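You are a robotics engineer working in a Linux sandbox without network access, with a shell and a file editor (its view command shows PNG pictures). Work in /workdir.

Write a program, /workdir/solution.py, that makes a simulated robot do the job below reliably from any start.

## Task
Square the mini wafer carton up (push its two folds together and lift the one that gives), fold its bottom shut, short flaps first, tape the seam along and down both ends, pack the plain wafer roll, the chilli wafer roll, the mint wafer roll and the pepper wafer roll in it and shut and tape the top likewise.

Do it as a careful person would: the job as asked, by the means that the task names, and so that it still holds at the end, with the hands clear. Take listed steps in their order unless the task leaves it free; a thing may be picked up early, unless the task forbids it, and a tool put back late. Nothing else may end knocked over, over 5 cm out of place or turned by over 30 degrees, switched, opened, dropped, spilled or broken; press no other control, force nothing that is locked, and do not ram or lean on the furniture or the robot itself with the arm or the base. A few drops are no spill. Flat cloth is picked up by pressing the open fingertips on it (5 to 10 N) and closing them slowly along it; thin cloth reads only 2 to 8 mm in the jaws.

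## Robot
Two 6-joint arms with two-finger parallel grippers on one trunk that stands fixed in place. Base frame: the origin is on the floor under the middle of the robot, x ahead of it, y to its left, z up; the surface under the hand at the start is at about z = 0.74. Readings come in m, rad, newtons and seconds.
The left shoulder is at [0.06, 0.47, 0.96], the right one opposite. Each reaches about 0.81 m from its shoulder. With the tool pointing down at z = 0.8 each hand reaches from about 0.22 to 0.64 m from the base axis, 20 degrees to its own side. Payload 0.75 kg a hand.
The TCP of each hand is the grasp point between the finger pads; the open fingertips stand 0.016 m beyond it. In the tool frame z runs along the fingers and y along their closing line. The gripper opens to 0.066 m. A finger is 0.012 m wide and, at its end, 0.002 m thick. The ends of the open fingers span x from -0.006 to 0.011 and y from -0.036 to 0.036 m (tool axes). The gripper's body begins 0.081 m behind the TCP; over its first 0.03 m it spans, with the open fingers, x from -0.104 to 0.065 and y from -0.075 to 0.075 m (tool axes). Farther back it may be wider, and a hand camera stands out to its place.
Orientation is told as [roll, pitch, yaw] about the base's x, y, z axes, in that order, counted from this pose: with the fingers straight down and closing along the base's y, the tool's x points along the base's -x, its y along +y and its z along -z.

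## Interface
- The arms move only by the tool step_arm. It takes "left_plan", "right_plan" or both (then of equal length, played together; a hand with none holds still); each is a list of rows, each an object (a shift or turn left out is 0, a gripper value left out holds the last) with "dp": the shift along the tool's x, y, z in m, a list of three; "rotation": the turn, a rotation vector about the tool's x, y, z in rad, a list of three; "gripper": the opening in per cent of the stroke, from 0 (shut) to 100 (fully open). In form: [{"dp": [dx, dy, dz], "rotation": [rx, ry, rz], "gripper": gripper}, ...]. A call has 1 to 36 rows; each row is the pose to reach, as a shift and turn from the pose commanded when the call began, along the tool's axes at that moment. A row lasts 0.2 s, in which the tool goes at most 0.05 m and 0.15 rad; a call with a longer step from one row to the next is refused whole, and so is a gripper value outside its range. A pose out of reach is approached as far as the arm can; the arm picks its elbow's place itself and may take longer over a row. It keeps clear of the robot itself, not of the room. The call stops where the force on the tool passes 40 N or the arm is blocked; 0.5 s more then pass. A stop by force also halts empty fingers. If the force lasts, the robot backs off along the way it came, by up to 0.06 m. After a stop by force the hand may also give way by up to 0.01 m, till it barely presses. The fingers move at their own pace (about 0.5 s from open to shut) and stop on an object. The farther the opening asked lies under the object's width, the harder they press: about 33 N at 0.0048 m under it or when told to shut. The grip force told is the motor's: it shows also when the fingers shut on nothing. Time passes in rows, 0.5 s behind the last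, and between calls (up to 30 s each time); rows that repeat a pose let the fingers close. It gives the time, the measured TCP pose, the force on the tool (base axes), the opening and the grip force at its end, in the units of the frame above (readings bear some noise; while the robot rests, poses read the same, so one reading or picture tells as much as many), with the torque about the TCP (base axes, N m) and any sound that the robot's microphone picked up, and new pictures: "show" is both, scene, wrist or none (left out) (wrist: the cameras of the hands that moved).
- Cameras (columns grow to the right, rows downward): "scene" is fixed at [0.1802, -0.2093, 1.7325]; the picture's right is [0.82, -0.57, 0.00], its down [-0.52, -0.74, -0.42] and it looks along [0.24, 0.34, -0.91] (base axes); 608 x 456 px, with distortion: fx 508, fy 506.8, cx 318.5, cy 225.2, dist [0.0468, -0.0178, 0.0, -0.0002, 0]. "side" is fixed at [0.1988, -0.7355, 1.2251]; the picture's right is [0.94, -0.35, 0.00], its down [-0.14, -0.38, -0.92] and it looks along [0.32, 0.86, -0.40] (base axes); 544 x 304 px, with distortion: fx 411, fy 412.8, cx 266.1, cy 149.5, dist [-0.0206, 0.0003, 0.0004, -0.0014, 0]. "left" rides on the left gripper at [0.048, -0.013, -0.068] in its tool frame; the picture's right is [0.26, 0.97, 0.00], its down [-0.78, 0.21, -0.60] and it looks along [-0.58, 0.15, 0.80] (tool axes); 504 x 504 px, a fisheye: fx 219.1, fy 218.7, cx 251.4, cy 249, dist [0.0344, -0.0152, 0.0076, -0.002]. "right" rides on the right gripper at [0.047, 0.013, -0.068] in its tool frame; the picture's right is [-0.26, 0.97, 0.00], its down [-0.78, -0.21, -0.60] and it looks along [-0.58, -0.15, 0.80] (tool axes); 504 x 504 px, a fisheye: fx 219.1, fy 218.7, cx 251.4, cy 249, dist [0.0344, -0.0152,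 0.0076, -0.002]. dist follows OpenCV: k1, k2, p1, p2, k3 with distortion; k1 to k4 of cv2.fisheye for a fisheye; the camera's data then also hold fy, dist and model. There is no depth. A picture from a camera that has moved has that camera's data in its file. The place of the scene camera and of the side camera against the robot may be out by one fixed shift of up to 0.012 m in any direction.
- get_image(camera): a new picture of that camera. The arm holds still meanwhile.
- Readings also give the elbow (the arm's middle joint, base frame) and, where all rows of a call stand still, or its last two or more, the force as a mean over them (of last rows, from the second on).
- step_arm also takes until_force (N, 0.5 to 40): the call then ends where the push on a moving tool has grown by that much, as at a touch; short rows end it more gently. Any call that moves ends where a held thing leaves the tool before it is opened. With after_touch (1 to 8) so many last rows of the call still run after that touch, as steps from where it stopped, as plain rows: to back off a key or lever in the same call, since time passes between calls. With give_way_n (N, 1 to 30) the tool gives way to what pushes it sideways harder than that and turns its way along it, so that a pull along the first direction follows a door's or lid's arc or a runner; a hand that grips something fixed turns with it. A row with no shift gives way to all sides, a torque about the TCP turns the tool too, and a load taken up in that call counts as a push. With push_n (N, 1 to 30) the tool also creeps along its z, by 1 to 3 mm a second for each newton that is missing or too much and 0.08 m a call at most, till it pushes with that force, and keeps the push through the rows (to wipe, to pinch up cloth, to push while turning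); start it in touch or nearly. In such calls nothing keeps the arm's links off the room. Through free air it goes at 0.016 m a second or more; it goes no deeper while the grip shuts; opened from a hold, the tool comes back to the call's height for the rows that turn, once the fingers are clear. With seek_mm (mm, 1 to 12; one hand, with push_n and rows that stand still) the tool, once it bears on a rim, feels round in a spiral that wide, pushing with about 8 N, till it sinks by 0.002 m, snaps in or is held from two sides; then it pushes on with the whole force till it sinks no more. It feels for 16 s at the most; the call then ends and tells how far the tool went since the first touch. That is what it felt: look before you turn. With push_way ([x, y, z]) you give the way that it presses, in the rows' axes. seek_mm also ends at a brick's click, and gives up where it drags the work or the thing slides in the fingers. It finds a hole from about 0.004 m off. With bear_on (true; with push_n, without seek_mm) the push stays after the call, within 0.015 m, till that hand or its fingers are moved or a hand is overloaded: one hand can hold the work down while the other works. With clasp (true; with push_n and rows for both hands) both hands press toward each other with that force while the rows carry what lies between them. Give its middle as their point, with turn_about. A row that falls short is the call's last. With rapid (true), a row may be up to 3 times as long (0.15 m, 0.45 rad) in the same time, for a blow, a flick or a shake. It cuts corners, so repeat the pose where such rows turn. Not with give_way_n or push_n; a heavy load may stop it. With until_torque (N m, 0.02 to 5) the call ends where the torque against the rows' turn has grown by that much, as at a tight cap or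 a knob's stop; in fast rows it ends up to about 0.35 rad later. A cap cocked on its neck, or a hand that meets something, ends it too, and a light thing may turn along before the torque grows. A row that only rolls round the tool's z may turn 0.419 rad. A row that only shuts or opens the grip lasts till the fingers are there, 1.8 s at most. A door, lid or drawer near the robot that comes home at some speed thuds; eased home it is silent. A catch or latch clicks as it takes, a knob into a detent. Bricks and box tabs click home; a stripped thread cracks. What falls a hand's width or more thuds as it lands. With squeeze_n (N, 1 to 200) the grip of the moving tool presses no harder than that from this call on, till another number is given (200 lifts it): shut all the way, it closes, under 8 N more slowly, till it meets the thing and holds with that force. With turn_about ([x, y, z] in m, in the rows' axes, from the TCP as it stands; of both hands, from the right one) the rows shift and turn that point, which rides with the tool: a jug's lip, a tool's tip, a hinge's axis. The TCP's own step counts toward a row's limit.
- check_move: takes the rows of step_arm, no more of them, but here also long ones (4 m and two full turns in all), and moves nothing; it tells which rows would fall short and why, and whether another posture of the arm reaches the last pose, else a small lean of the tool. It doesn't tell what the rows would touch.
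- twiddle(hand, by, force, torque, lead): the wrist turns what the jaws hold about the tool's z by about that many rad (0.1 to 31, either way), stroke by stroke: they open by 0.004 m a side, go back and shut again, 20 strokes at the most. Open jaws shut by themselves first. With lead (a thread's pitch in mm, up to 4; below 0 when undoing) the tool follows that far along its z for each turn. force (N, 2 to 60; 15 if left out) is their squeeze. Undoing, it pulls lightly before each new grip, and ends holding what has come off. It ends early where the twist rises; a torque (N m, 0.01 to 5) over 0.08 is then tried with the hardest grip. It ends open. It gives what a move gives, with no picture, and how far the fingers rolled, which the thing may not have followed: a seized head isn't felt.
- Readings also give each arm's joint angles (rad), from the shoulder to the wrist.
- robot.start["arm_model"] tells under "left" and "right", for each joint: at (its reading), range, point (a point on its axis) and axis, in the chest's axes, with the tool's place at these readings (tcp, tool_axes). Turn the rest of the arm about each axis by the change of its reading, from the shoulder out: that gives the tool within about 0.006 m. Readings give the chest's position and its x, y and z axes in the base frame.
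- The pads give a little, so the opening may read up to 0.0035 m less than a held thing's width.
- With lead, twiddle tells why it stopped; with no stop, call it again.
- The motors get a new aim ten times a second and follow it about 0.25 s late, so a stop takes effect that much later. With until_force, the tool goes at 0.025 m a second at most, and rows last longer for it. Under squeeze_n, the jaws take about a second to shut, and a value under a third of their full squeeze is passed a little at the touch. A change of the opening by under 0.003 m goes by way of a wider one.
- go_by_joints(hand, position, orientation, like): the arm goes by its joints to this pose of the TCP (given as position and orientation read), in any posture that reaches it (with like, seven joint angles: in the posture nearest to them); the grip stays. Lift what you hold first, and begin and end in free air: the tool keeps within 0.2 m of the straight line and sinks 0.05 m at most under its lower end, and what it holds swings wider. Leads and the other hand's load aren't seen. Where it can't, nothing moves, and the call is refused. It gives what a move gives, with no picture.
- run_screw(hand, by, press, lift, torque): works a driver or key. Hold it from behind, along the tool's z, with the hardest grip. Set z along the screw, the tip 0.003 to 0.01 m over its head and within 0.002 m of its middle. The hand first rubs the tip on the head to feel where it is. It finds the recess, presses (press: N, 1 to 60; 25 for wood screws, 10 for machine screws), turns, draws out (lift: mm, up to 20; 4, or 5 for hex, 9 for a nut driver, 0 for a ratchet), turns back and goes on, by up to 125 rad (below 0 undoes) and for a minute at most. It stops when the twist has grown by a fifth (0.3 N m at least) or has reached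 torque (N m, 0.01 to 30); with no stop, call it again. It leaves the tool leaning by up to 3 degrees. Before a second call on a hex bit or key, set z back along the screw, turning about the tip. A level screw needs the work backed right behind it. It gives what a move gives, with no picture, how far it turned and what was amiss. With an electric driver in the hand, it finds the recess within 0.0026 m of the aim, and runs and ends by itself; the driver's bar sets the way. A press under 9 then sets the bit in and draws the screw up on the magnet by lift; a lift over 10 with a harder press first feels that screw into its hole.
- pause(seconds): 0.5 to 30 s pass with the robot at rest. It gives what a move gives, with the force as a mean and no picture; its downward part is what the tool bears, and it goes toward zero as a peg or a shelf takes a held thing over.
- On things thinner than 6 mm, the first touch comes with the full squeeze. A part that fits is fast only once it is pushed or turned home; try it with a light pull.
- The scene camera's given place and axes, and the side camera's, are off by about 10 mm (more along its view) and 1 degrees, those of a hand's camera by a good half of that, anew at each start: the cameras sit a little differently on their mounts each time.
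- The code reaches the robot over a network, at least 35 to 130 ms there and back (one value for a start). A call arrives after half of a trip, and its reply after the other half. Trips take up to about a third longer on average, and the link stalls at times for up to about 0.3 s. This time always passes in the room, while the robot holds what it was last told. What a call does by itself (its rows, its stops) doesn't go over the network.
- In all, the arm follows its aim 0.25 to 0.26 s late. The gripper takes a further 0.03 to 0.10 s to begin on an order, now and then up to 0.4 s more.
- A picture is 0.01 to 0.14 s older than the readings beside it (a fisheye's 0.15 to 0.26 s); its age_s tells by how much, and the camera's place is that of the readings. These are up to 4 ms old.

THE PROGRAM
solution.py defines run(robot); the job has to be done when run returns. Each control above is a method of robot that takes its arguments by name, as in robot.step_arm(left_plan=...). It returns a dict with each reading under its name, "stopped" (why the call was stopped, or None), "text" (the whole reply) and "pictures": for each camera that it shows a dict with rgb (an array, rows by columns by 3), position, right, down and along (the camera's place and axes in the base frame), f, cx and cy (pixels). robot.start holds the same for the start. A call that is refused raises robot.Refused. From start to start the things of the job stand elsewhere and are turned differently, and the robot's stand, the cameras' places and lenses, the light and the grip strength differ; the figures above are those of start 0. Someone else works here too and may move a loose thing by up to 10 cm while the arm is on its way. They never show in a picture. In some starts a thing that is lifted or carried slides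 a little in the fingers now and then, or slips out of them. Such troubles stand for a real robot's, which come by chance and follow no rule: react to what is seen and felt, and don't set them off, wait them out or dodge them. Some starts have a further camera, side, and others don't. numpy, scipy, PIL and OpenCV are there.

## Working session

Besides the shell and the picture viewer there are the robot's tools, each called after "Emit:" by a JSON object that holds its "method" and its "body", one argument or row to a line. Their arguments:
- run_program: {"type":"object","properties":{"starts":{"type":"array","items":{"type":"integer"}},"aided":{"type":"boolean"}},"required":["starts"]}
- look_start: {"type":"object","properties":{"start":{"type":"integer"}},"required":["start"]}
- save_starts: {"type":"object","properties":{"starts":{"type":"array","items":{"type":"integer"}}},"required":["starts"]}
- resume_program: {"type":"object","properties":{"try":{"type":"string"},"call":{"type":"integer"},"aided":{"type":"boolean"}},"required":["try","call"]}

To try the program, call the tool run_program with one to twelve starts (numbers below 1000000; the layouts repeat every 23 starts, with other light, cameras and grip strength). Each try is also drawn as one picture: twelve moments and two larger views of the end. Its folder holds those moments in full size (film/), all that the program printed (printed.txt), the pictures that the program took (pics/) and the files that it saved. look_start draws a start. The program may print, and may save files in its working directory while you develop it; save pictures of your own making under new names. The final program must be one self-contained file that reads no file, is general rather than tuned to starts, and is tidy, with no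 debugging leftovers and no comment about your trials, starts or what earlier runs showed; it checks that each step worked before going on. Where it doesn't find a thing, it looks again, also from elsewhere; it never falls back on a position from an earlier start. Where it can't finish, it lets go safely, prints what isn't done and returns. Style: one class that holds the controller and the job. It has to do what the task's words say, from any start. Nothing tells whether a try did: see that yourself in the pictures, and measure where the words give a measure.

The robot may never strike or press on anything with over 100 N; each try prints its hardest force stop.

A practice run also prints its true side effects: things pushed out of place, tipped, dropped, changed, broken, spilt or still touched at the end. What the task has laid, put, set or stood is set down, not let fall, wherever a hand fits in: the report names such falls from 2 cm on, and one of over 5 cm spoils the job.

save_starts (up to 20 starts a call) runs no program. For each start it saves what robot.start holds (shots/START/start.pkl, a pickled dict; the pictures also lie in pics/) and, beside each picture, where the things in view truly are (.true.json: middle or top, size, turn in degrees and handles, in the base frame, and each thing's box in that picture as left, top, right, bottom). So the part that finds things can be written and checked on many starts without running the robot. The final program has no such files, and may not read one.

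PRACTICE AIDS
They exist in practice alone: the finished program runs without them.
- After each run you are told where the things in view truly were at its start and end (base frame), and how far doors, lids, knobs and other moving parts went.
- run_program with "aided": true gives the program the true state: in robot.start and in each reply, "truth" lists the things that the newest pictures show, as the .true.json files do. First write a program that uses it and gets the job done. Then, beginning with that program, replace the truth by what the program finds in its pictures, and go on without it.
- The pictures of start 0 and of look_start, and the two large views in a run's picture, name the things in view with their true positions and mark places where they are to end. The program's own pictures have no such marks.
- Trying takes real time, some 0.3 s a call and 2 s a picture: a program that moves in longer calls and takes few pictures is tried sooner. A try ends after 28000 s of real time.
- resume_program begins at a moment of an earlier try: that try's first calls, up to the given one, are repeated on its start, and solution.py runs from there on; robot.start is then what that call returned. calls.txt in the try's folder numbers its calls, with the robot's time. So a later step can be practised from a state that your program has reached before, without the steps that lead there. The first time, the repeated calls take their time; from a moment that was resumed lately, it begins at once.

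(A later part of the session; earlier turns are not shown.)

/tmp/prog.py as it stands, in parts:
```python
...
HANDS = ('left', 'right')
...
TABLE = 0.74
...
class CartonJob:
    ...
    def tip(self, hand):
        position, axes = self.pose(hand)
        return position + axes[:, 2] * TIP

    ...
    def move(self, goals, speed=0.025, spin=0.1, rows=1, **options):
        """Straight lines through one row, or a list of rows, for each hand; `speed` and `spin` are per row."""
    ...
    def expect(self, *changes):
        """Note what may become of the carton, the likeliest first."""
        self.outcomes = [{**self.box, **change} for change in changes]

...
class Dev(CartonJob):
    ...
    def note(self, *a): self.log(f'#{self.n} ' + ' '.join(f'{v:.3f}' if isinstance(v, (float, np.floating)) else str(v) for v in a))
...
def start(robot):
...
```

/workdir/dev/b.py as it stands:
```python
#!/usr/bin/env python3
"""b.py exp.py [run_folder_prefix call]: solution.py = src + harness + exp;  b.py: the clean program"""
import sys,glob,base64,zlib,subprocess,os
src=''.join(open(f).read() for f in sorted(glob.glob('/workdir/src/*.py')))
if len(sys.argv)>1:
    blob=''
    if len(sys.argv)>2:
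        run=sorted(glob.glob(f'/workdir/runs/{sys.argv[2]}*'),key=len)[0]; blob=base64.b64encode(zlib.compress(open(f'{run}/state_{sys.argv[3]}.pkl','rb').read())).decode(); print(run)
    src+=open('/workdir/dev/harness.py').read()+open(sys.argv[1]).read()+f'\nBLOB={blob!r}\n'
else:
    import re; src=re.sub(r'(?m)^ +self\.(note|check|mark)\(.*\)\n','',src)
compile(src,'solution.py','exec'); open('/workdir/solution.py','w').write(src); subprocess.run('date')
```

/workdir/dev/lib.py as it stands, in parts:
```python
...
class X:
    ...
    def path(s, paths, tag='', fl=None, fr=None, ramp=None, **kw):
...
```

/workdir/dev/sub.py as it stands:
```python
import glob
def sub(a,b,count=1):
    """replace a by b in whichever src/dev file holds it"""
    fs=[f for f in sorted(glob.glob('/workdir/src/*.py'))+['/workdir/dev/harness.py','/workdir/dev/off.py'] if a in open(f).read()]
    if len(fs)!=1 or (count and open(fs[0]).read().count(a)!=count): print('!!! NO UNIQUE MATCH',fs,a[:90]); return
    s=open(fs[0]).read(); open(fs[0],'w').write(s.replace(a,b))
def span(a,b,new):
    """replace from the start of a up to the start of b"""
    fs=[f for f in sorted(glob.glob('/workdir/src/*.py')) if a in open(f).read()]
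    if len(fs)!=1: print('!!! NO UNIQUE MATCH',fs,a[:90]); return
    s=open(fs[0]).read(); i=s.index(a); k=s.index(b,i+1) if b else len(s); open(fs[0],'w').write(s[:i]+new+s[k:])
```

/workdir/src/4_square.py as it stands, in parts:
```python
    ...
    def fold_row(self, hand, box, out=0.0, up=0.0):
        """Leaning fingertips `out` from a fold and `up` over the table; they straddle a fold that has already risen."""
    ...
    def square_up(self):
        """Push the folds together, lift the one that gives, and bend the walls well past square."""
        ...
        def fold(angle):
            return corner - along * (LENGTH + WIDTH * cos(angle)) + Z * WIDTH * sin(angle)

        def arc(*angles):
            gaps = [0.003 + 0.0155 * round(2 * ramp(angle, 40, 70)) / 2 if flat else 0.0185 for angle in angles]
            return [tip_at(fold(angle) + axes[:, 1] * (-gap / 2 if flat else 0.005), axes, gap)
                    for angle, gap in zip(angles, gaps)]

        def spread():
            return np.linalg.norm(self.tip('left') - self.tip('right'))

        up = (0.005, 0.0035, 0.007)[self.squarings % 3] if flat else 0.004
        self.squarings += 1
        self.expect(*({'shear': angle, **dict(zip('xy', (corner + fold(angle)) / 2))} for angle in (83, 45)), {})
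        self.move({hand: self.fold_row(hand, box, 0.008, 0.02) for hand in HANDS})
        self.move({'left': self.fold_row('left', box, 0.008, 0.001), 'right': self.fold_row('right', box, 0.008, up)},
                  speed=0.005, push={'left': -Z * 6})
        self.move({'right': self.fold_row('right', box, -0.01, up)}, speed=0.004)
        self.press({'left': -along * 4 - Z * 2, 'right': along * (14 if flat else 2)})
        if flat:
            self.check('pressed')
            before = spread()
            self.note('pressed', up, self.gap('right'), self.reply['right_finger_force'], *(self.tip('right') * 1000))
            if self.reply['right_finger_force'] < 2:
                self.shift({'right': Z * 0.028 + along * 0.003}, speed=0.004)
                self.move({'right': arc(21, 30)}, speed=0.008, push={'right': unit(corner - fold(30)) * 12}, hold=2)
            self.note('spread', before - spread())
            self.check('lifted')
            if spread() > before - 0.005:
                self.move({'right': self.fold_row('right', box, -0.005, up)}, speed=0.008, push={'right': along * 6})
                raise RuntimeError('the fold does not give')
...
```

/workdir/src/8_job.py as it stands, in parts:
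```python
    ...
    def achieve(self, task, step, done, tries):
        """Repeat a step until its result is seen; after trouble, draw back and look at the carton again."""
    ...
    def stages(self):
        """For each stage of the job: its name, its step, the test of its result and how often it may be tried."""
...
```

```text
truly, parts that move: mini wafer carton back bottom flap turns from 90 (shut) to 0 (open) degrees: 0 at the start, 0 to 0 on the way, 0 at the end; mini wafer carton front bottom flap turns from 90 (shut) to 0 (open) degrees: 0 at the start, 0 to 0.2 on the way, 0.2 at the end; mini wafer carton right bottom flap turns from 90 (shut) to 0 (open) degrees: -0 at the start, -0 to -0 on the way, 0 at the end; mini wafer carton left bottom flap turns from 90 (shut) to 0 (open) degrees: 0 at the start, 0 to 0 on the way, 0 at the end; mini wafer carton back wall turns from 90 (shut) to 0 (open) degrees: 178 at the start, 45 to 178 on the way, 92.1 at the end; mini wafer carton right wall turns from 90 (shut) to 0 (open) degrees: 2 at the start, 2 to 135 on the way, 87.9 at the end; mini wafer carton left wall turns from 90 (shut) to 0 (open) degrees: 2 at the start, 2 to 135 on the way, 87.9 at the end; mini wafer carton back top flap turns from 90 (shut) to 0 (open) degrees: 0 at the start, 0 to 0 on the way, 0 at the end

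start 71: the program ran to its end; ended at 165 s after 69 calls; force stops 0; side effects: none; picture: runs/116_start71/film.png
truly, at the start (base frame, m): mini wafer carton middle [0.383, 0.056, 0.742], turned -93.0 degrees; plain wafer roll middle [0.294, 0.248, 0.765], turned -81.0 degrees; mini wafer carton inside top [0.348, 0.058, 0.816], turned -93.0 degrees; chilli wafer roll middle [0.374, 0.277, 0.765], turned -94.0 degrees; mint wafer roll middle [0.474, 0.311, 0.765], turned -102.0 degrees; pepper wafer roll middle [0.571, 0.319, 0.765], turned -104.0 degrees; mini wafer carton front bottom flap middle [0.305, 0.06, 0.742], turned to 0.0 degrees (shut 90.0, open 0.0); mini wafer carton left bottom flap middle [0.311, 0.107, 0.748], turned to 0.0 degrees (shut 90.0, open 0.0); mini wafer carton back bottom flap middle [0.299, -0.085, 0.751], turned to 0.0 degrees (shut 90.0, open 0.0); mini wafer carton left wall middle [0.385, 0.104, 0.748], turned to 2.0 degrees (shut 90.0, open 0.0); mini wafer carton back wall middle [0.376, -0.089, 0.751], turned to 178.0 degrees (shut 90.0, open 0.0); mini wafer carton right bottom flap middle [0.3, -0.133, 0.744], turned to -0.0 degrees (shut 90.0, open 0.0); mini wafer carton right wall middle [0.374, -0.137, 0.744], turned to 2.0 degrees (shut 90.0, open 0.0); mini wafer carton front top flap middle [0.46, 0.052, 0.742], turned to 0.0 degrees (shut 90.0, open 0.0); mini wafer carton left top flap middle [0.459, 0.1, 0.748], turned to 0.0 degrees (shut 90.0, open 0.0); mini wafer carton back top flap middle [0.454, -0.092, 0.751], turned to 0.0 degrees (shut 90.0, open 0.0)
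truly, at the end (base frame, m): mini wafer carton middle [0.375, 0.023, 0.742], turned -91.0 degrees; plain wafer roll middle [0.294, 0.248, 0.765], turned -81.0 degrees; mini wafer carton inside top [0.34, 0.024, 0.816], turned -91.0 degrees; chilli wafer roll middle [0.374, 0.277, 0.765], turned -94.0 degrees; mint wafer roll middle [0.474, 0.311, 0.765], turned -102.0 degrees; pepper wafer roll middle [0.571, 0.319, 0.765], turned -104.0 degrees; mini wafer carton left wall middle [0.377, 0.141, 0.816], turned to 86.5 degrees (shut 90.0, open 0.0); mini wafer carton back wall middle [0.375, 0.015, 0.89], turned to 93.5 degrees (shut 90.0, open 0.0); mini wafer carton left top flap middle [0.451, 0.14, 0.816], turned to 0.0 degrees (shut 90.0, open 0.0); mini wafer carton right wall middle [0.373, -0.103, 0.816], turned to 86.5 degrees (shut 90.0, open 0.0); mini wafer carton back top flap middle [0.452, 0.013, 0.89], turned to 0.0 degrees (shut 90.0, open 0.0); mini wafer carton back bottom flap middle [0.297, 0.016, 0.89], turned to 0.0 degrees (shut 90.0, open 0.0); mini wafer carton left bottom flap middle [0.303, 0.142, 0.816], turned to 0.0 degrees (shut 90.0, open 0.0); mini wafer carton right top flap middle [0.446, -0.104, 0.816], turned to -0.0 degrees (shut 90.0, open 0.0); mini wafer carton right bottom flap middle [0.299, -0.101, 0.816], turned to 0.0 degrees (shut 90.0, open 0.0); mini wafer carton front bottom flap middle [0.297, 0.025, 0.742], turned to 0.2 degrees (shut 90.0, open 0.0)
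truly, parts that move: mini wafer carton front bottom flap turns from 90 (shut) to 0 (open) degrees: 0 at the start, 0 to 0.2 on the way, 0.2 at the end; mini wafer carton left bottom flap turns from 90 (shut) to 0 (open) degrees: 0 at the start, 0 to 0 on the way, 0 at the end; mini wafer carton back bottom flap turns from 90 (shut) to 0 (open) degrees: 0 at the start, 0 to 0 on the way, 0 at the end; mini wafer carton left wall turns from 90 (shut) to 0 (open) degrees: 2 at the start, 2 to 135 on the way, 86.5 at the end; mini wafer carton back wall turns from 90 (shut) to 0 (open) degrees: 178 at the start, 45 to 178 on the way, 93.5 at the end; mini wafer carton right bottom flap turns from 90 (shut) to 0 (open) degrees: -0 at the start, -0 to -0 on the way, 0 at the end; mini wafer carton right wall turns from 90 (shut) to 0 (open) degrees: 2 at the start, 2 to 135 on the way, 86.5 at the end; mini wafer carton front top flap turns from 90 (shut) to 0 (open) degrees: 0 at the start, 0 to 0.2 on the way, 0.2 at the end

start 76: the program ran to its end; ended at 342 s after 174 calls; force stops 0; side effects: none; picture: runs/116_start76/film.png
truly, at the start (base frame, m): mini wafer carton middle [0.365, 0.032, 0.742], turned -90.0 degrees; plain wafer roll middle [0.25, 0.27, 0.765], turned -88.0 degrees; mini wafer carton inside top [0.33, 0.032, 0.816], turned -90.0 degrees; chilli wafer roll middle [0.336, 0.262, 0.765], turned -93.0 degrees; mint wafer roll middle [0.422, 0.27, 0.765], turned -89.0 degrees; pepper wafer roll middle [0.508, 0.262, 0.765], turned -92.0 degrees; mini wafer carton left bottom flap middle [0.291, 0.08, 0.748], turned to 0.0 degrees (shut 90.0, open 0.0); mini wafer carton front bottom flap middle [0.287, 0.032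, 0.742], turned to 0.0 degrees (shut 90.0, open 0.0); mini wafer carton left wall middle [0.365, 0.08, 0.748], turned to 2.0 degrees (shut 90.0, open 0.0); mini wafer carton back bottom flap middle [0.287, -0.112, 0.751], turned to 0.0 degrees (shut 90.0, open 0.0); mini wafer carton left top flap middle [0.439, 0.08, 0.748], turned to 0.0 degrees (shut 90.0, open 0.0); mini wafer carton back wall middle [0.365, -0.112, 0.751], turned to 178.0 degrees (shut 90.0, open 0.0); mini wafer carton front top flap middle [0.443, 0.032, 0.742], turned to 0.0 degrees (shut 90.0, open 0.0); mini wafer carton back top flap middle [0.443, -0.112, 0.751], turned to 0.0 degrees (shut 90.0, open 0.0)
truly, at the end (base frame, m): mini wafer carton middle [0.375, 0.02, 0.742], turned -96.0 degrees; plain wafer roll middle [0.25, 0.27, 0.765], turned -88.0 degrees; mini wafer carton inside top [0.34, 0.024, 0.816], turned -96.0 degrees; chilli wafer roll middle [0.336, 0.262, 0.765], turned -93.0 degrees; mint wafer roll middle [0.422, 0.27, 0.765], turned -89.0 degrees; pepper wafer roll middle [0.508, 0.262, 0.765], turned -92.0 degrees; mini wafer carton back wall middle [0.374, 0.016, 0.89], turned to 91.8 degrees (shut 90.0, open 0.0); mini wafer carton back top flap middle [0.451, 0.007, 0.89], turned to 0.0 degrees (shut 90.0, open 0.0); mini wafer carton left wall middle [0.388, 0.139, 0.816], turned to 88.2 degrees (shut 90.0, open 0.0); mini wafer carton right wall middle [0.361, -0.103, 0.816], turned to 88.2 degrees (shut 90.0, open 0.0); mini wafer carton right top flap middle [0.434, -0.111, 0.816], turned to 0.0 degrees (shut 90.0, open 0.0); mini wafer carton left bottom flap middle [0.314, 0.147, 0.816], turned to 0.0 degrees (shut 90.0, open 0.0); mini wafer carton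 back bottom flap middle [0.297, 0.024, 0.89], turned to 0.0 degrees (shut 90.0, open 0.0); mini wafer carton left top flap middle [0.461, 0.131, 0.816], turned to -0.0 degrees (shut 90.0, open 0.0); mini wafer carton right bottom flap middle [0.288, -0.095, 0.816], turned to 0.0 degrees (shut 90.0, open 0.0); mini wafer carton front top flap middle [0.452, 0.012, 0.742], turned to 0.2 degrees (shut 90.0, open 0.0)
truly, parts that move: mini wafer carton left bottom flap turns from 90 (shut) to 0 (open) degrees: 0 at the start, 0 to 0 on the way, 0 at the end; mini wafer carton front bottom flap turns from 90 (shut) to 0 (open) degrees: 0 at the start, 0 to 0.2 on the way, 0.1 at the end; mini wafer carton left wall turns from 90 (shut) to 0 (open) degrees: 2 at the start, 2 to 135 on the way, 88.2 at the end; mini wafer carton back bottom flap turns from 90 (shut) to 0 (open) degrees: 0 at the start, 0 to 0 on the way, 0 at the end; mini wafer carton left top flap turns from 90 (shut) to 0 (open) degrees: 0 at the start, 0 to 0 on the way, -0 at the end; mini wafer carton back wall turns from 90 (shut) to 0 (open) degrees: 178 at the start, 45 to 178 on the way, 91.8 at the end; mini wafer carton front top flap turns from 90 (shut) to 0 (open) degrees: 0 at the start, 0 to 0.2 on the way, 0.2 at the end; mini wafer carton back top flap turns from 90 (shut) to 0 (open) degrees: 0 at the start, 0 to 0 on the way, 0 at the end
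Trouble while trying to square: the fold does not give.
Trouble while trying to square: the fold does not give.
Trouble while trying to square: the fold does not give.
Trouble while trying to square: the fold does not give.
Trouble while trying to square: the fold does not give.

start 84: the program ran to its end; ended at 196 s after 89 calls; force stops 0; side effects: none; picture: runs/116_start84/film.png
truly, at the start (base frame, m): mini wafer carton middle [0.365, 0.032, 0.742], turned -90.0 degrees; plain wafer roll middle [0.25, 0.27, 0.765], turned -88.0 degrees; mini wafer carton inside top [0.33, 0.032, 0.816], turned -90.0 degrees; chilli wafer roll middle [0.336, 0.262, 0.765], turned -93.0 degrees; mint wafer roll middle [0.422, 0.27, 0.765], turned -89.0 degrees; pepper wafer roll middle [0.508, 0.262, 0.765], turned -92.0 degrees; mini wafer carton front bottom flap middle [0.287, 0.032, 0.742], turned to 0.0 degrees (shut 90.0, open 0.0); mini wafer carton left bottom flap middle [0.291, 0.08, 0.748], turned to 0.0 degrees (shut 90.0, open 0.0); mini wafer carton left wall middle [0.365, 0.08, 0.748], turned to 2.0 degrees (shut 90.0, open 0.0); mini wafer carton back bottom flap middle [0.287, -0.112, 0.751], turned to 0.0 degrees (shut 90.0, open 0.0); mini wafer carton back wall middle [0.365, -0.112, 0.751], turned to 178.0 degrees (shut 90.0, open 0.0); mini wafer carton front top flap middle [0.443, 0.032, 0.742], turned to 0.0 degrees (shut 90.0, open 0.0); mini wafer carton left top flap middle [0.439, 0.08, 0.748], turned to 0.0 degrees (shut 90.0, open 0.0); mini wafer carton right bottom flap middle [0.291, -0.16, 0.744], turned to -0.0 degrees (shut 90.0, open 0.0); mini wafer carton right wall middle [0.365, -0.16, 0.744], turned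 to 2.0 degrees (shut 90.0, open 0.0); mini wafer carton back top flap middle [0.443, -0.112, 0.751], turned to 0.0 degrees (shut 90.0, open 0.0)
truly, at the end (base frame, m): mini wafer carton middle [0.36, 0.013, 0.742], turned -95.0 degrees; plain wafer roll middle [0.25, 0.27, 0.765], turned -88.0 degrees; mini wafer carton inside top [0.326, 0.016, 0.816], turned -95.0 degrees; chilli wafer roll middle [0.336, 0.262, 0.765], turned -93.0 degrees; mint wafer roll middle [0.422, 0.27, 0.765], turned -89.0 degrees; pepper wafer roll middle [0.508, 0.262, 0.765], turned -92.0 degrees; mini wafer carton back wall middle [0.36, 0.008, 0.89], turned to 92.3 degrees (shut 90.0, open 0.0); mini wafer carton back top flap middle [0.437, 0.001, 0.89], turned to 0.0 degrees (shut 90.0, open 0.0); mini wafer carton right wall middle [0.35, -0.111, 0.816], turned to 87.7 degrees (shut 90.0, open 0.0); mini wafer carton left wall middle [0.371, 0.132, 0.816], turned to 87.7 degrees (shut 90.0, open 0.0); mini wafer carton right top flap middle [0.423, -0.117, 0.816], turned to 0.0 degrees (shut 90.0, open 0.0); mini wafer carton left bottom flap middle [0.297, 0.138, 0.816], turned to -0.0 degrees (shut 90.0, open 0.0); mini wafer carton left top flap middle [0.444, 0.126, 0.816], turned to -0.0 degrees (shut 90.0, open 0.0); mini wafer carton back bottom flap middle [0.282, 0.014, 0.89], turned to 0.0 degrees (shut 90.0, open 0.0); mini wafer carton right bottom flap middle [0.276, -0.104, 0.816], turned to 0.0 degrees (shut 90.0, open 0.0); mini wafer carton front top flap middle [0.438, 0.007, 0.742], turned to 0.1 degrees (shut 90.0, open 0.0)
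truly, parts that move: mini wafer carton front bottom flap turns from 90 (shut) to 0 (open) degrees: 0 at the start, 0 to 0.1 on the way, 0.1 at the end; mini wafer carton left bottom flap turns from 90 (shut) to 0 (open) degrees: 0 at the start, 0 to 0 on the way, -0 at the end; mini wafer carton left wall turns from 90 (shut) to 0 (open) degrees: 2 at the start, 2 to 135 on the way, 87.7 at the end; mini wafer carton back bottom flap turns from 90 (shut) to 0 (open) degrees: 0 at the start, 0 to 0 on the way, 0 at the end; mini wafer carton back wall turns from 90 (shut) to 0 (open) degrees: 178 at the start, 45 to 178 on the way, 92.3 at the end; mini wafer carton front top flap turns from 90 (shut) to 0 (open) degrees: 0 at the start, 0 to 0.1 on the way, 0.1 at the end; mini wafer carton left top flap turns from 90 (shut) to 0 (open) degrees: 0 at the start, 0 to 0 on the way, -0 at the end; mini wafer carton right bottom flap turns from 90 (shut) to 0 (open) degrees: -0 at the start, -0 to -0 on the way, 0 at the end

start 121: the program ran to its end; ended at 165 s after 69 calls; force stops 0; side effects: none; picture: runs/116_start121/film.png
truly, at the start (base frame, m): mini wafer carton middle [0.478, 0.049, 0.742], turned -107.0 degrees; plain wafer roll middle [0.341, 0.245, 0.765], turned -95.0 degrees; mini wafer carton inside top [0.445, 0.059, 0.816], turned -107.0 degrees; chilli wafer roll middle [0.451, 0.276, 0.765], turned -87.0 degrees; mint wafer roll middle [0.522, 0.27, 0.765], turned -89.0 degrees; pepper wafer roll middle [0.626, 0.236, 0.765], turned -108.0 degrees; mini wafer carton back bottom flap middle [0.361, -0.066, 0.751], turned to 0.0 degrees (shut 90.0, open 0.0); mini wafer carton front bottom flap middle [0.404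, 0.072, 0.742], turned to 0.0 degrees (shut 90.0, open 0.0); mini wafer carton back wall middle [0.435, -0.089, 0.751], turned to 178.0 degrees (shut 90.0, open 0.0); mini wafer carton left bottom flap middle [0.422, 0.116, 0.748], turned to 0.0 degrees (shut 90.0, open 0.0); mini wafer carton left wall middle [0.492, 0.095, 0.748], turned to 2.0 degrees (shut 90.0, open 0.0); mini wafer carton back top flap middle [0.509, -0.112, 0.751], turned to 0.0 degrees (shut 90.0, open 0.0); mini wafer carton front top flap middle [0.552, 0.026, 0.742], turned to 0.0 degrees (shut 90.0, open 0.0); mini wafer carton left top flap middle [0.563, 0.073, 0.748], turned to 0.0 degrees (shut 90.0, open 0.0)
truly, at the end (base frame, m): mini wafer carton middle [0.368, -0.013, 0.742], turned -90.0 degrees; plain wafer roll middle [0.341, 0.245, 0.765], turned -95.0 degrees; mini wafer carton inside top [0.334, -0.014, 0.816], turned -90.0 degrees; chilli wafer roll middle [0.451, 0.276, 0.765], turned -87.0 degrees; mint wafer roll middle [0.522, 0.27, 0.765], turned -89.0 degrees; pepper wafer roll middle [0.626, 0.236, 0.765], turned -108.0 degrees; mini wafer carton back wall middle [0.368, -0.019, 0.89], turned to 92.2 degrees (shut 90.0, open 0.0); mini wafer carton back top flap middle [0.446, -0.018, 0.89], turned to 0.0 degrees (shut 90.0, open 0.0); mini wafer carton right wall middle [0.369, -0.138, 0.816], turned to 87.8 degrees (shut 90.0, open 0.0); mini wafer carton back bottom flap middle [0.291, -0.019, 0.89], turned to 0.0 degrees (shut 90.0, open 0.0); mini wafer carton right top flap middle [0.443, -0.138, 0.816], turned to -0.0 degrees (shut 90.0, open 0.0); mini wafer carton left wall middle [0.368, 0.106, 0.816], turned to 87.8 degrees (shut 90.0, open 0.0);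 mini wafer carton right bottom flap middle [0.295, -0.138, 0.816], turned to 0.0 degrees (shut 90.0, open 0.0); mini wafer carton left bottom flap middle [0.294, 0.105, 0.816], turned to 0.0 degrees (shut 90.0, open 0.0); mini wafer carton left top flap middle [0.441, 0.106, 0.816], turned to 0.0 degrees (shut 90.0, open 0.0); mini wafer carton front top flap middle [0.446, -0.013, 0.742], turned to 0.3 degrees (shut 90.0, open 0.0)
truly, parts that move: mini wafer carton back bottom flap turns from 90 (shut) to 0 (open) degrees: 0 at the start, 0 to 0 on the way, 0 at the end; mini wafer carton front bottom flap turns from 90 (shut) to 0 (open) degrees: 0 at the start, 0 to 0.2 on the way, 0.2 at the end; mini wafer carton back wall turns from 90 (shut) to 0 (open) degrees: 178 at the start, 45 to 178 on the way, 92.2 at the end; mini wafer carton left bottom flap turns from 90 (shut) to 0 (open) degrees: 0 at the start, 0 to 0 on the way, 0 at the end; mini wafer carton left wall turns from 90 (shut) to 0 (open) degrees: 2 at the start, 2 to 135 on the way, 87.8 at the end; mini wafer carton back top flap turns from 90 (shut) to 0 (open) degrees: 0 at the start, 0 to 0 on the way, 0 at the end; mini wafer carton front top flap turns from 90 (shut) to 0 (open) degrees: 0 at the start, 0 to 0.4 on the way, 0.3 at the end; mini wafer carton left top flap turns from 90 (shut) to 0 (open) degrees: 0 at the start, 0 to 0 on the way, 0 at the end

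start 29: the program ran to its end; ended at 166 s after 69 calls; force stops 0; side effects: none; picture: runs/116_start29/film.png
truly, at the start (base frame, m): mini wafer carton middle [0.478, 0.049, 0.742], turned -107.0 degrees; plain wafer roll middle [0.341, 0.245, 0.765], turned -95.0 degrees; mini wafer carton inside top [0.445, 0.059, 0.816], turned -107.0 degrees; chilli wafer roll middle [0.451, 0.276, 0.765], turned -87.0 degrees; mint wafer roll middle [0.522, 0.27, 0.765], turned -89.0 degrees; pepper wafer roll middle [0.626, 0.236, 0.765], turned -108.0 degrees; mini wafer carton back bottom flap middle [0.361, -0.066, 0.751], turned to 0.0 degrees (shut 90.0, open 0.0); mini wafer carton back wall middle [0.435, -0.089, 0.751], turned to 178.0 degrees (shut 90.0, open 0.0); mini wafer carton front bottom flap middle [0.404, 0.072, 0.742], turned to 0.0 degrees (shut 90.0, open 0.0); mini wafer carton left bottom flap middle [0.422, 0.116, 0.748], turned to 0.0 degrees (shut 90.0, open 0.0); mini wafer carton back top flap middle [0.509, -0.112, 0.751], turned to 0.0 degrees (shut 90.0, open 0.0); mini wafer carton left wall middle [0.492, 0.095, 0.748], turned to 2.0 degrees (shut 90.0, open 0.0); mini wafer carton front top flap middle [0.552, 0.026, 0.742], turned to 0.0 degrees (shut 90.0, open 0.0); mini wafer carton left top flap middle [0.563, 0.073, 0.748], turned to 0.0 degrees (shut 90.0, open 0.0); red tape gun middle [0.484, -0.376, 0.769], turned 10.0 degrees
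truly, at the end (base frame, m): mini wafer carton middle [0.37, -0.011, 0.742], turned -90.0 degrees; plain wafer roll middle [0.341, 0.245, 0.765], turned -95.0 degrees; mini wafer carton inside top [0.335, -0.011, 0.816], turned -90.0 degrees; chilli wafer roll middle [0.451, 0.276, 0.765], turned -87.0 degrees; mint wafer roll middle [0.522, 0.27, 0.765], turned -89.0 degrees; pepper wafer roll middle [0.626, 0.236, 0.765], turned -108.0 degrees; mini wafer carton back wall middle [0.37, -0.016, 0.89], turned to 92.3 degrees (shut 90.0, open 0.0); mini wafer carton back top flap middle [0.447, -0.016, 0.89], turned to 0.0 degrees (shut 90.0, open 0.0); mini wafer carton right wall middle [0.37, -0.135, 0.816], turned to 87.7 degrees (shut 90.0, open 0.0); mini wafer carton left wall middle [0.369, 0.108, 0.816], turned to 87.7 degrees (shut 90.0, open 0.0); mini wafer carton back bottom flap middle [0.292, -0.017, 0.89], turned to 0.0 degrees (shut 90.0, open 0.0); mini wafer carton left top flap middle [0.443, 0.109, 0.816], turned to 0.0 degrees (shut 90.0, open 0.0); mini wafer carton right top flap middle [0.444, -0.135, 0.816], turned to -0.0 degrees (shut 90.0, open 0.0); mini wafer carton right bottom flap middle [0.296, -0.135, 0.816], turned to 0.0 degrees (shut 90.0, open 0.0); mini wafer carton left bottom flap middle [0.296, 0.108, 0.816], turned to 0.0 degrees (shut 90.0, open 0.0); mini wafer carton front top flap middle [0.447, -0.01, 0.742], turned to 0.4 degrees (shut 90.0, open 0.0)
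truly, parts that move: mini wafer carton back bottom flap turns from 90 (shut) to 0 (open) degrees: 0 at the start, 0 to 0 on the way, 0 at the end; mini wafer carton back wall turns from 90 (shut) to 0 (open) degrees: 178 at the start, 45 to 178 on the way, 92.3 at the end; mini wafer carton front bottom flap turns from 90 (shut) to 0 (open) degrees: 0 at the start, 0 to 0.2 on the way, 0.2 at the end; mini wafer carton left bottom flap turns from 90 (shut) to 0 (open) degrees: 0 at the start, 0 to 0 on the way, 0 at the end; mini wafer carton back top flap turns from 90 (shut) to 0 (open) degrees: 0 at the start, 0 to 0 on the way, 0 at the end; mini wafer carton left wall turns from 90 (shut) to 0 (open) degrees: 2 at the start, 2 to 135 on the way, 87.7 at the end; mini wafer carton front top flap turns from 90 (shut) to 0 (open) degrees: 0 at the start, 0 to 0.4 on the way, 0.4 at the end; mini wafer carton left top flap turns from 90 (shut) to 0 (open) degrees: 0 at the start, 0 to 0 on the way, 0 at the end

start 6: the program ran to its end; ended at 165 s after 69 calls; force stops 0; side effects: none; picture: runs/116_start6/film.png
truly, at the start (base frame, m): mini wafer carton middle [0.478, 0.049, 0.742], turned -107.0 degrees; plain wafer roll middle [0.341, 0.245, 0.765], turned -95.0 degrees; mini wafer carton inside top [0.445, 0.059, 0.816], turned -107.0 degrees; chilli wafer roll middle [0.451, 0.276, 0.765], turned -87.0 degrees; mint wafer roll middle [0.522, 0.27, 0.765], turned -89.0 degrees; pepper wafer roll middle [0.626, 0.236, 0.765], turned -108.0 degrees; mini wafer carton back bottom flap middle [0.361, -0.066, 0.751], turned to 0.0 degrees (shut 90.0, open 0.0); mini wafer carton back wall middle [0.435, -0.089, 0.751], turned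 to 178.0 degrees (shut 90.0, open 0.0); mini wafer carton front bottom flap middle [0.404, 0.072, 0.742], turned to 0.0 degrees (shut 90.0, open 0.0); mini wafer carton left bottom flap middle [0.422, 0.116, 0.748], turned to 0.0 degrees (shut 90.0, open 0.0); mini wafer carton back top flap middle [0.509, -0.112, 0.751], turned to 0.0 degrees (shut 90.0, open 0.0); mini wafer carton left wall middle [0.492, 0.095, 0.748], turned to 2.0 degrees (shut 90.0, open 0.0); mini wafer carton front top flap middle [0.552, 0.026, 0.742], turned to 0.0 degrees (shut 90.0, open 0.0); mini wafer carton left top flap middle [0.563, 0.073, 0.748], turned to 0.0 degrees (shut 90.0, open 0.0); red tape gun middle [0.484, -0.376, 0.769], turned 10.0 degrees
truly, at the end (base frame, m): mini wafer carton middle [0.37, -0.013, 0.742], turned -90.0 degrees; plain wafer roll middle [0.341, 0.245, 0.765], turned -95.0 degrees; mini wafer carton inside top [0.335, -0.013, 0.816], turned -90.0 degrees; chilli wafer roll middle [0.451, 0.276, 0.765], turned -87.0 degrees; mint wafer roll middle [0.522, 0.27, 0.765], turned -89.0 degrees; pepper wafer roll middle [0.626, 0.236, 0.765], turned -108.0 degrees; mini wafer carton back wall middle [0.37, -0.018, 0.89], turned to 92.4 degrees (shut 90.0, open 0.0); mini wafer carton right wall middle [0.37, -0.137, 0.816], turned to 87.6 degrees (shut 90.0, open 0.0); mini wafer carton back top flap middle [0.447, -0.018, 0.89], turned to 0.0 degrees (shut 90.0, open 0.0); mini wafer carton back bottom flap middle [0.292, -0.018, 0.89], turned to 0.0 degrees (shut 90.0, open 0.0); mini wafer carton right top flap middle [0.443, -0.137, 0.816], turned to -0.0 degrees (shut 90.0, open 0.0); mini wafer carton left wall middle [0.37, 0.106, 0.816],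 turned to 87.6 degrees (shut 90.0, open 0.0); mini wafer carton right bottom flap middle [0.296, -0.137, 0.816], turned to 0.0 degrees (shut 90.0, open 0.0); mini wafer carton left top flap middle [0.443, 0.106, 0.816], turned to 0.0 degrees (shut 90.0, open 0.0); mini wafer carton left bottom flap middle [0.296, 0.106, 0.816], turned to 0.0 degrees (shut 90.0, open 0.0); mini wafer carton front top flap middle [0.447, -0.013, 0.742], turned to 0.3 degrees (shut 90.0, open 0.0)
truly, parts that move: mini wafer carton back bottom flap turns from 90 (shut) to 0 (open) degrees: 0 at the start, 0 to 0 on the way, 0 at the end; mini wafer carton back wall turns from 90 (shut) to 0 (open) degrees: 178 at the start, 45 to 178 on the way, 92.4 at the end; mini wafer carton front bottom flap turns from 90 (shut) to 0 (open) degrees: 0 at the start, 0 to 0.2 on the way, 0.2 at the end; mini wafer carton left bottom flap turns from 90 (shut) to 0 (open) degrees: 0 at the start, 0 to 0 on the way, 0 at the end; mini wafer carton back top flap turns from 90 (shut) to 0 (open) degrees: 0 at the start, 0 to 0 on the way, 0 at the end; mini wafer carton left wall turns from 90 (shut) to 0 (open) degrees: 2 at the start, 2 to 135 on the way, 87.6 at the end; mini wafer carton front top flap turns from 90 (shut) to 0 (open) degrees: 0 at the start, 0 to 0.3 on the way, 0.3 at the end; mini wafer carton left top flap turns from 90 (shut) to 0 (open) degrees: 0 at the start, 0 to 0 on the way, 0 at the end

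start 10: the program ran to its end; ended at 162 s after 69 calls; force stops 0; side effects: none; picture: runs/116_start10/film.png
truly, at the start (base frame, m): mini wafer carton middle [0.365, 0.032, 0.742], turned -90.0 degrees; plain wafer roll middle [0.25, 0.27, 0.765], turned -88.0 degrees; mini wafer carton inside top [0.33, 0.032, 0.816], turned -90.0 degrees; chilli wafer roll middle [0.336, 0.262, 0.765], turned -93.0 degrees; mint wafer roll middle [0.422, 0.27, 0.765], turned -89.0 degrees; pepper wafer roll middle [0.508, 0.262, 0.765], turned -92.0 degrees; mini wafer carton front bottom flap middle [0.287, 0.032, 0.742], turned to 0.0 degrees (shut 90.0, open 0.0); mini wafer carton left bottom flap middle [0.291, 0.08, 0.748], turned to 0.0 degrees (shut 90.0, open 0.0); mini wafer carton back bottom flap middle [0.287, -0.112, 0.751], turned to 0.0 degrees (shut 90.0, open 0.0); mini wafer carton left wall middle [0.365, 0.08, 0.748], turned to 2.0 degrees (shut 90.0, open 0.0); mini wafer carton back wall middle [0.365, -0.112, 0.751], turned to 178.0 degrees (shut 90.0, open 0.0); mini wafer carton right bottom flap middle [0.291, -0.16, 0.744], turned to -0.0 degrees (shut 90.0, open 0.0); mini wafer carton front top flap middle [0.443, 0.032, 0.742], turned to 0.0 degrees (shut 90.0, open 0.0); mini wafer carton left top flap middle [0.439, 0.08, 0.748], turned to 0.0 degrees (shut 90.0, open 0.0); mini wafer carton right wall middle [0.365, -0.16, 0.744], turned to 2.0 degrees (shut 90.0, open 0.0); mini wafer carton back top flap middle [0.443, -0.112, 0.751], turned to 0.0 degrees (shut 90.0, open 0.0)
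truly, at the end (base frame, m): mini wafer carton middle [0.372, -0.015, 0.742], turned -96.0 degrees; plain wafer roll middle [0.25, 0.27, 0.765], turned -88.0 degrees; mini wafer carton inside top [0.338, -0.011, 0.816], turned -96.0 degrees; chilli wafer roll middle [0.336, 0.262, 0.765], turned -93.0 degrees; mint wafer roll middle [0.422, 0.27, 0.765], turned -89.0 degrees; pepper wafer roll middle [0.508, 0.262, 0.765], turned -92.0 degrees; mini wafer carton back wall middle [0.371, -0.022, 0.89], turned to 92.8 degrees (shut 90.0, open 0.0); mini wafer carton back top flap middle [0.449, -0.029, 0.89], turned to 0.0 degrees (shut 90.0, open 0.0); mini wafer carton right wall middle [0.36, -0.139, 0.816], turned to 87.2 degrees (shut 90.0, open 0.0); mini wafer carton right top flap middle [0.433, -0.147, 0.816], turned to -0.0 degrees (shut 90.0, open 0.0); mini wafer carton left wall middle [0.384, 0.103, 0.816], turned to 87.2 degrees (shut 90.0, open 0.0); mini wafer carton back bottom flap middle [0.294, -0.014, 0.89], turned to 0.0 degrees (shut 90.0, open 0.0); mini wafer carton right bottom flap middle [0.287, -0.132, 0.816], turned to 0.0 degrees (shut 90.0, open 0.0); mini wafer carton left bottom flap middle [0.31, 0.11, 0.816], turned to 0.0 degrees (shut 90.0, open 0.0); mini wafer carton left top flap middle [0.457, 0.096, 0.816], turned to 0.0 degrees (shut 90.0, open 0.0); red tape gun middle [0.384, -0.376, 0.769], turned 10.0 degrees
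truly, parts that move: mini wafer carton front bottom flap turns from 90 (shut) to 0 (open) degrees: 0 at the start, 0 to 0.2 on the way, 0.2 at the end; mini wafer carton left bottom flap turns from 90 (shut) to 0 (open) degrees: 0 at the start, 0 to 0 on the way, 0 at the end; mini wafer carton back bottom flap turns from 90 (shut) to 0 (open) degrees: 0 at the start, 0 to 0 on the way, 0 at the end; mini wafer carton left wall turns from 90 (shut) to 0 (open) degrees: 2 at the start, 2 to 135 on the way, 87.2 at the end; mini wafer carton back wall turns from 90 (shut) to 0 (open) degrees: 178 at the start, 45 to 178 on the way, 92.8 at the end; mini wafer carton right bottom flap turns from 90 (shut) to 0 (open) degrees: -0 at the start, -0 to -0 on the way, 0 at the end; mini wafer carton front top flap turns from 90 (shut) to 0 (open) degrees: 0 at the start, 0 to 0.1 on the way, 0.1 at the end; mini wafer carton left top flap turns from 90 (shut) to 0 (open) degrees: 0 at the start, 0 to 0 on the way, 0 at the end
```

```bash
cd /workdir; for d in runs/116_start*; do echo "$(basename $d) slide z=$(grep slide_flat $d/moves.txt | sed -n 2p | sed 's/.*|r //' | cut -d' ' -f1 | cut -d, -f3): $(grep -E 'pressed|spread' $d/notes.txt | cut -d' ' -f2- | sed 's/pressed//;s/spread/->/' | tr '\n' ' ')"; done; grep square_up runs/116_start76/moves.txt | head -9 | cut -c1-140;  grep square_up runs/116_start84/moves.txt | head -16 | cut -c1-140
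```

```text
116_start10 slide z=754:  0.005 0.001 0.100 353.063 -261.093 747.840 -> 0.011 
116_start121 slide z=753:  0.005 0.002 0.000 373.351 -262.065 747.755 -> 0.011 
116_start161 slide z=752:  0.005 0.001 0.100 343.349 -218.930 748.697 -> 0.011 
116_start162 slide z=751:  0.005 0.001 0.000 370.896 -222.162 747.776 -> 0.013 
116_start29 slide z=753:  0.005 0.000 0.000 371.699 -259.277 747.434 -> 0.012 
116_start6 slide z=753:  0.005 0.001 0.000 371.236 -261.120 748.141 -> 0.013 
116_start71 slide z=751:  0.005 0.000 0.100 366.679 -228.974 746.387 -> 0.012 
116_start74 slide z=751:  0.005 0.001 0.100 339.058 -241.186 748.248 -> 0.012 
116_start76 slide z=755:  0.005 0.000 0.000 354.182 -250.361 747.027 -> 0.002  0.004 0.000 0.000 354.628 -242.289 746.024 -> 0.002  0.007 0.000 0.200 353.904 -250.335 749.196 -> 0.001  0.005 0.000 0.100 355.668 -241.387 747.705 -> 0.002  0.004 0.002 0.100 354.535 -230.687 746.559 -> 0.002  0.007 0.001 0.000 354.420 -220.842 749.746 -> 0.011 
116_start84 slide z=753:  0.005 0.001 0.100 341.218 -231.415 747.514 -> 0.011 
#52 square_up |l 386,134,762 e=3,2,1 F=0,-1,2 g=3/0 |r 352,-274,761 e=1,-1,-0 F=1,-0,1 g=2/0 
#53 square_up |l 385,135,745 e=1,2,3 F=-8,10,21 g=3/0 |r 351,-274,747 e=-0,-1,0 F=-1,-0,1 g=2/0 
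#54 square_up |r 354,-255,747 e=1,-0,0 F=-3,-1,3 g=2/0 
#55 square_up |l 383,136,744 e=0,3,2 F=-9,18,18 g=1/0 |r 354,-250,747 e=1,5,1 F=-3,-10,0 g=0/0 
#56 square_up |r 355,-248,776 e=2,4,1 F=-2,-11,-2 g=0/0 
#57 square_up |r 359,-241,815 e=4,-5,-1 F=-2,-20,0 g=0/0 
#58 square_up |r 352,-255,748 e=-0,5,2 F=0,2,2 g=2/0 
#71 square_up |l 386,141,761 e=0,-0,-0 F=0,0,1 g=3/0 |r 351,-265,760 e=1,-1,-2 F=2,0,1 g=2/0 
#72 square_up |l 384,142,745 e=-2,0,2 F=-6,9,19 g=4/1 |r 348,-265,745 e=-2,-1,-0 F=-6,-2,5 g=2/0 
#72 square_up |l 370,152,762 e=2,1,0 F=1,0,1 g=3/0 |r 338,-254,761 e=2,-0,-1 F=1,-0,2 g=3/0 
#73 square_up |l 368,154,743 e=-1,3,1 F=-8,9,18 g=3/1 |r 335,-254,745 e=-1,-0,-1 F=-2,-0,2 g=3/0 
#74 square_up |r 339,-236,746 e=2,0,-0 F=-3,-4,2 g=3/0 
#75 square_up |l 368,156,742 e=-1,5,-0 F=-9,16,14 g=0/0 |r 341,-231,748 e=4,5,1 F=-3,-14,1 g=1/0 
#76 square_up |r 342,-229,776 e=4,4,2 F=-2,-12,-2 g=1/0 
#77 square_up |r 342,-214,818 e=3,4,2 F=-1,-9,1 g=1/0 
#78 square_up |r 343,-142,880 e=-2,2,2 F=-2,-10,4 g=17/0 
#79 square_up |r 343,-142,879 e=-2,2,1 F=-2,-9,22 g=19/0 
#80 square_up |l 375,203,852 e=2,1,-1 F=3,-2,-2 g=3/0 
#81 square_up |r 348,-86,884 e=-2,-2,-0 F=0,-2,22 g=20/4 
#82 square_up |r 352,-46,875 e=-1,-1,0 F=-3,-7,16 g=19/1 
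#83 square_up |r 352,-42,854 e=-1,-8,-14 F=-4,-11,7 g=18/0 
#85 square_up |r 347,-117,886 e=0,2,2 F=3,2,1 g=19/0 
#86 square_up |r 341,-181,942 e=-1,-1,-1 F=2,2,-2 g=18/0 
```

```bash
cd /workdir; grep -E "spread" runs/*_start76/notes.txt | cut -c1-80; grep square_up runs/112_start76/moves.txt | head -7 | cut -c1-140; grep -E "square_up" runs/116_start76/moves.txt | sed -n '36,42p' | cut -c1-140; grep -E "box" runs/116_start76/notes.txt | cut -c1-60; cat > dev/e.py <<'E'
def run(robot):
    j=start(robot); j.checking=True; j.verbose=True
    j.squarings=0
    try: j.square_up()
    except RuntimeError as e: print(e)
E
grep -n -E "^#(4[4-9]|5[01]) " runs/116_start76/moves.txt runs/116_start76/notes.txt | cut -c1-140
```

```text
runs/112_start76/notes.txt:#57 spread 0.011
runs/116_start76/notes.txt:#57 spread 0.002
runs/116_start76/notes.txt:#76 spread 0.002
runs/116_start76/notes.txt:#105 spread 0.001
runs/116_start76/notes.txt:#124 spread 0.002
runs/116_start76/notes.txt:#143 spread 0.002
runs/116_start76/notes.txt:#162 spread 0.011
#52 square_up |l 385,133,762 e=1,1,0 F=1,-0,2 g=2/0 |r 353,-273,762 e=1,-0,0 F=2,0,2 g=4/0 
#53 square_up |l 385,134,744 e=1,2,2 F=-7,10,19 g=2/0 |r 351,-274,749 e=-0,-1,0 F=-2,-0,2 g=4/0 
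#54 square_up |r 354,-255,749 e=2,-0,-0 F=-2,-2,2 g=4/0 
#55 square_up |l 385,135,744 e=0,2,2 F=-8,16,17 g=0/0 |r 355,-250,750 e=2,5,0 F=-3,-11,1 g=2/0 
#56 square_up |r 356,-246,780 e=3,6,3 F=-2,-10,-2 g=2/0 
#57 square_up |r 357,-232,818 e=2,4,2 F=-1,-9,0 g=2/0 
#58 square_up |r 360,-159,881 e=-0,4,3 F=-5,-10,5 g=18/0 
#157 square_up |l 390,162,761 e=-1,0,-0 F=0,-0,1 g=3/0 |r 350,-244,761 e=1,-1,-1 F=0,1,1 g=4/0 
#158 square_up |l 387,164,745 e=-4,2,2 F=-9,11,21 g=4/0 |r 349,-245,748 e=-0,-2,-1 F=-0,1,2 g=4/0 
#159 square_up |r 354,-226,749 e=2,-0,1 F=-2,-2,2 g=3/0 
#160 square_up |l 387,165,745 e=-4,3,2 F=-12,19,18 g=1/0 |r 354,-221,750 e=3,4,1 F=-4,-13,1 g=1/0 
#161 square_up |r 355,-216,780 e=3,6,3 F=-2,-12,-1 g=1/0 
#162 square_up |r 356,-202,819 e=2,4,3 F=-1,-9,-0 g=2/0 
#163 square_up |r 360,-130,881 e=-0,3,3 F=-5,-11,6 g=17/0 
#38 box 369,-37 yaw 90 roll 0 sh 2 fl 0,0,0,0 fit 1.00 || wa
#48 box 367,-70 yaw 85 roll 0 sh 2 fl 0,0,0,0 fit 0.99,0.99 
#67 box 368,-61 yaw 85 roll 0 sh 2 fl 0,0,0,0 fit 0.56,0.98,
#86 box 369,-52 yaw 85 roll 0 sh 2 fl 0,0,0,0 fit 0.49,1.00,
#96 box 367,-71 yaw 85 roll 0 sh 2 fl 0,0,0,0 fit 0.99,0.99 
#115 box 369,-61 yaw 85 roll 0 sh 3 fl 0,0,0,0 fit 0.53,1.00
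#134 box 369,-51 yaw 84 roll 0 sh 2 fl 0,0,0,0 fit 0.49,1.00
#153 box 370,-41 yaw 84 roll 0 sh 3 fl 0,0,0,0 fit 0.50,1.00
#174 box 376,22 yaw 84 roll 0 sh 89 fl 0,0,0,0 fit 0.95,0.95
runs/116_start76/moves.txt:22:#44 slide_flat |l 381,57,753 e=5,4,4 F=-4,8,16 g=0/17 |r 357,-199,756 e=3,6,7 F=3,7,7 g=0/17 
runs/116_start76/moves.txt:23:#45 slide_flat |l 377,54,828 e=1,0,-1 F=-1,1,-3 g=0/16 |r 354,-206,829 e=1,-0,-0 F=-1,1,-3 g=0/17 
runs/116_start76/moves.txt:24:#46 travel |l 379,79,951 e=0,1,-2 F=4,-3,1 g=66/0 |r 380,-227,956 e=-2,-2,-0 F=3,2,-1 g=65/0 
runs/116_start76/moves.txt:25:#49 travel |l 384,134,842 e=0,2,0 F=-1,0,1 g=3/0 |r 352,-273,840 e=1,0,-1 F=1,0,2 g=2/0 
runs/116_start76/notes.txt:5:#48 box 367,-70 yaw 85 roll 0 sh 2 fl 0,0,0,0 fit 0.99,0.99 || wall ? bot ?/?/?/? top ?/?/?/?
runs/116_start76/notes.txt:6:#51 approach 0.001 0.978
```

```bash
cd /workdir; cat > /tmp/e.py <<'E'
import sys; sys.path.insert(0,'/workdir/dev')
from sub import *
span("        up = (0.005, 0.0035, 0.007)","        self.move({'right': self.fold_row('right', box, -0.01, up)}",'''        self.expect(*({'shear': angle, **dict(zip('xy', (corner + fold(angle)) / 2))} for angle in (83, 45)), {})
        self.move({hand: self.fold_row(hand, box, 0.008, 0.02) for hand in HANDS})
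        feelers = HANDS if flat else ['left']
        self.move({hand: self.fold_row(hand, box, 0.008, 0.001) for hand in feelers}, speed=0.005,
                  push=dict.fromkeys(feelers, -Z * 6))
        up = self.tip('right')[2] - TABLE + (0.005, 0.0065, 0.0035)[self.squarings % 3] if flat else 0.004
        self.note('touch', self.tip('right')[2] * 1000, self.reply['right_wrist_force'][2])
        self.squarings += 1
        self.move({'right': self.fold_row('right', box, 0.008, up)}, speed=0.004, push={'right': 0 * Z}, rise=1)
''')
E
python /tmp/e.py; cat > dev/sq.py <<'E'
def run(robot):
    j=start(robot); j.checking=False
    for s in j.stages()[:1]+[('square',j.erect,lambda: j.box['shear']>77,8)]: j.achieve(*s)
E
python dev/b.py dev/sq.py
```

```text
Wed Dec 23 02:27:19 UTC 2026
```

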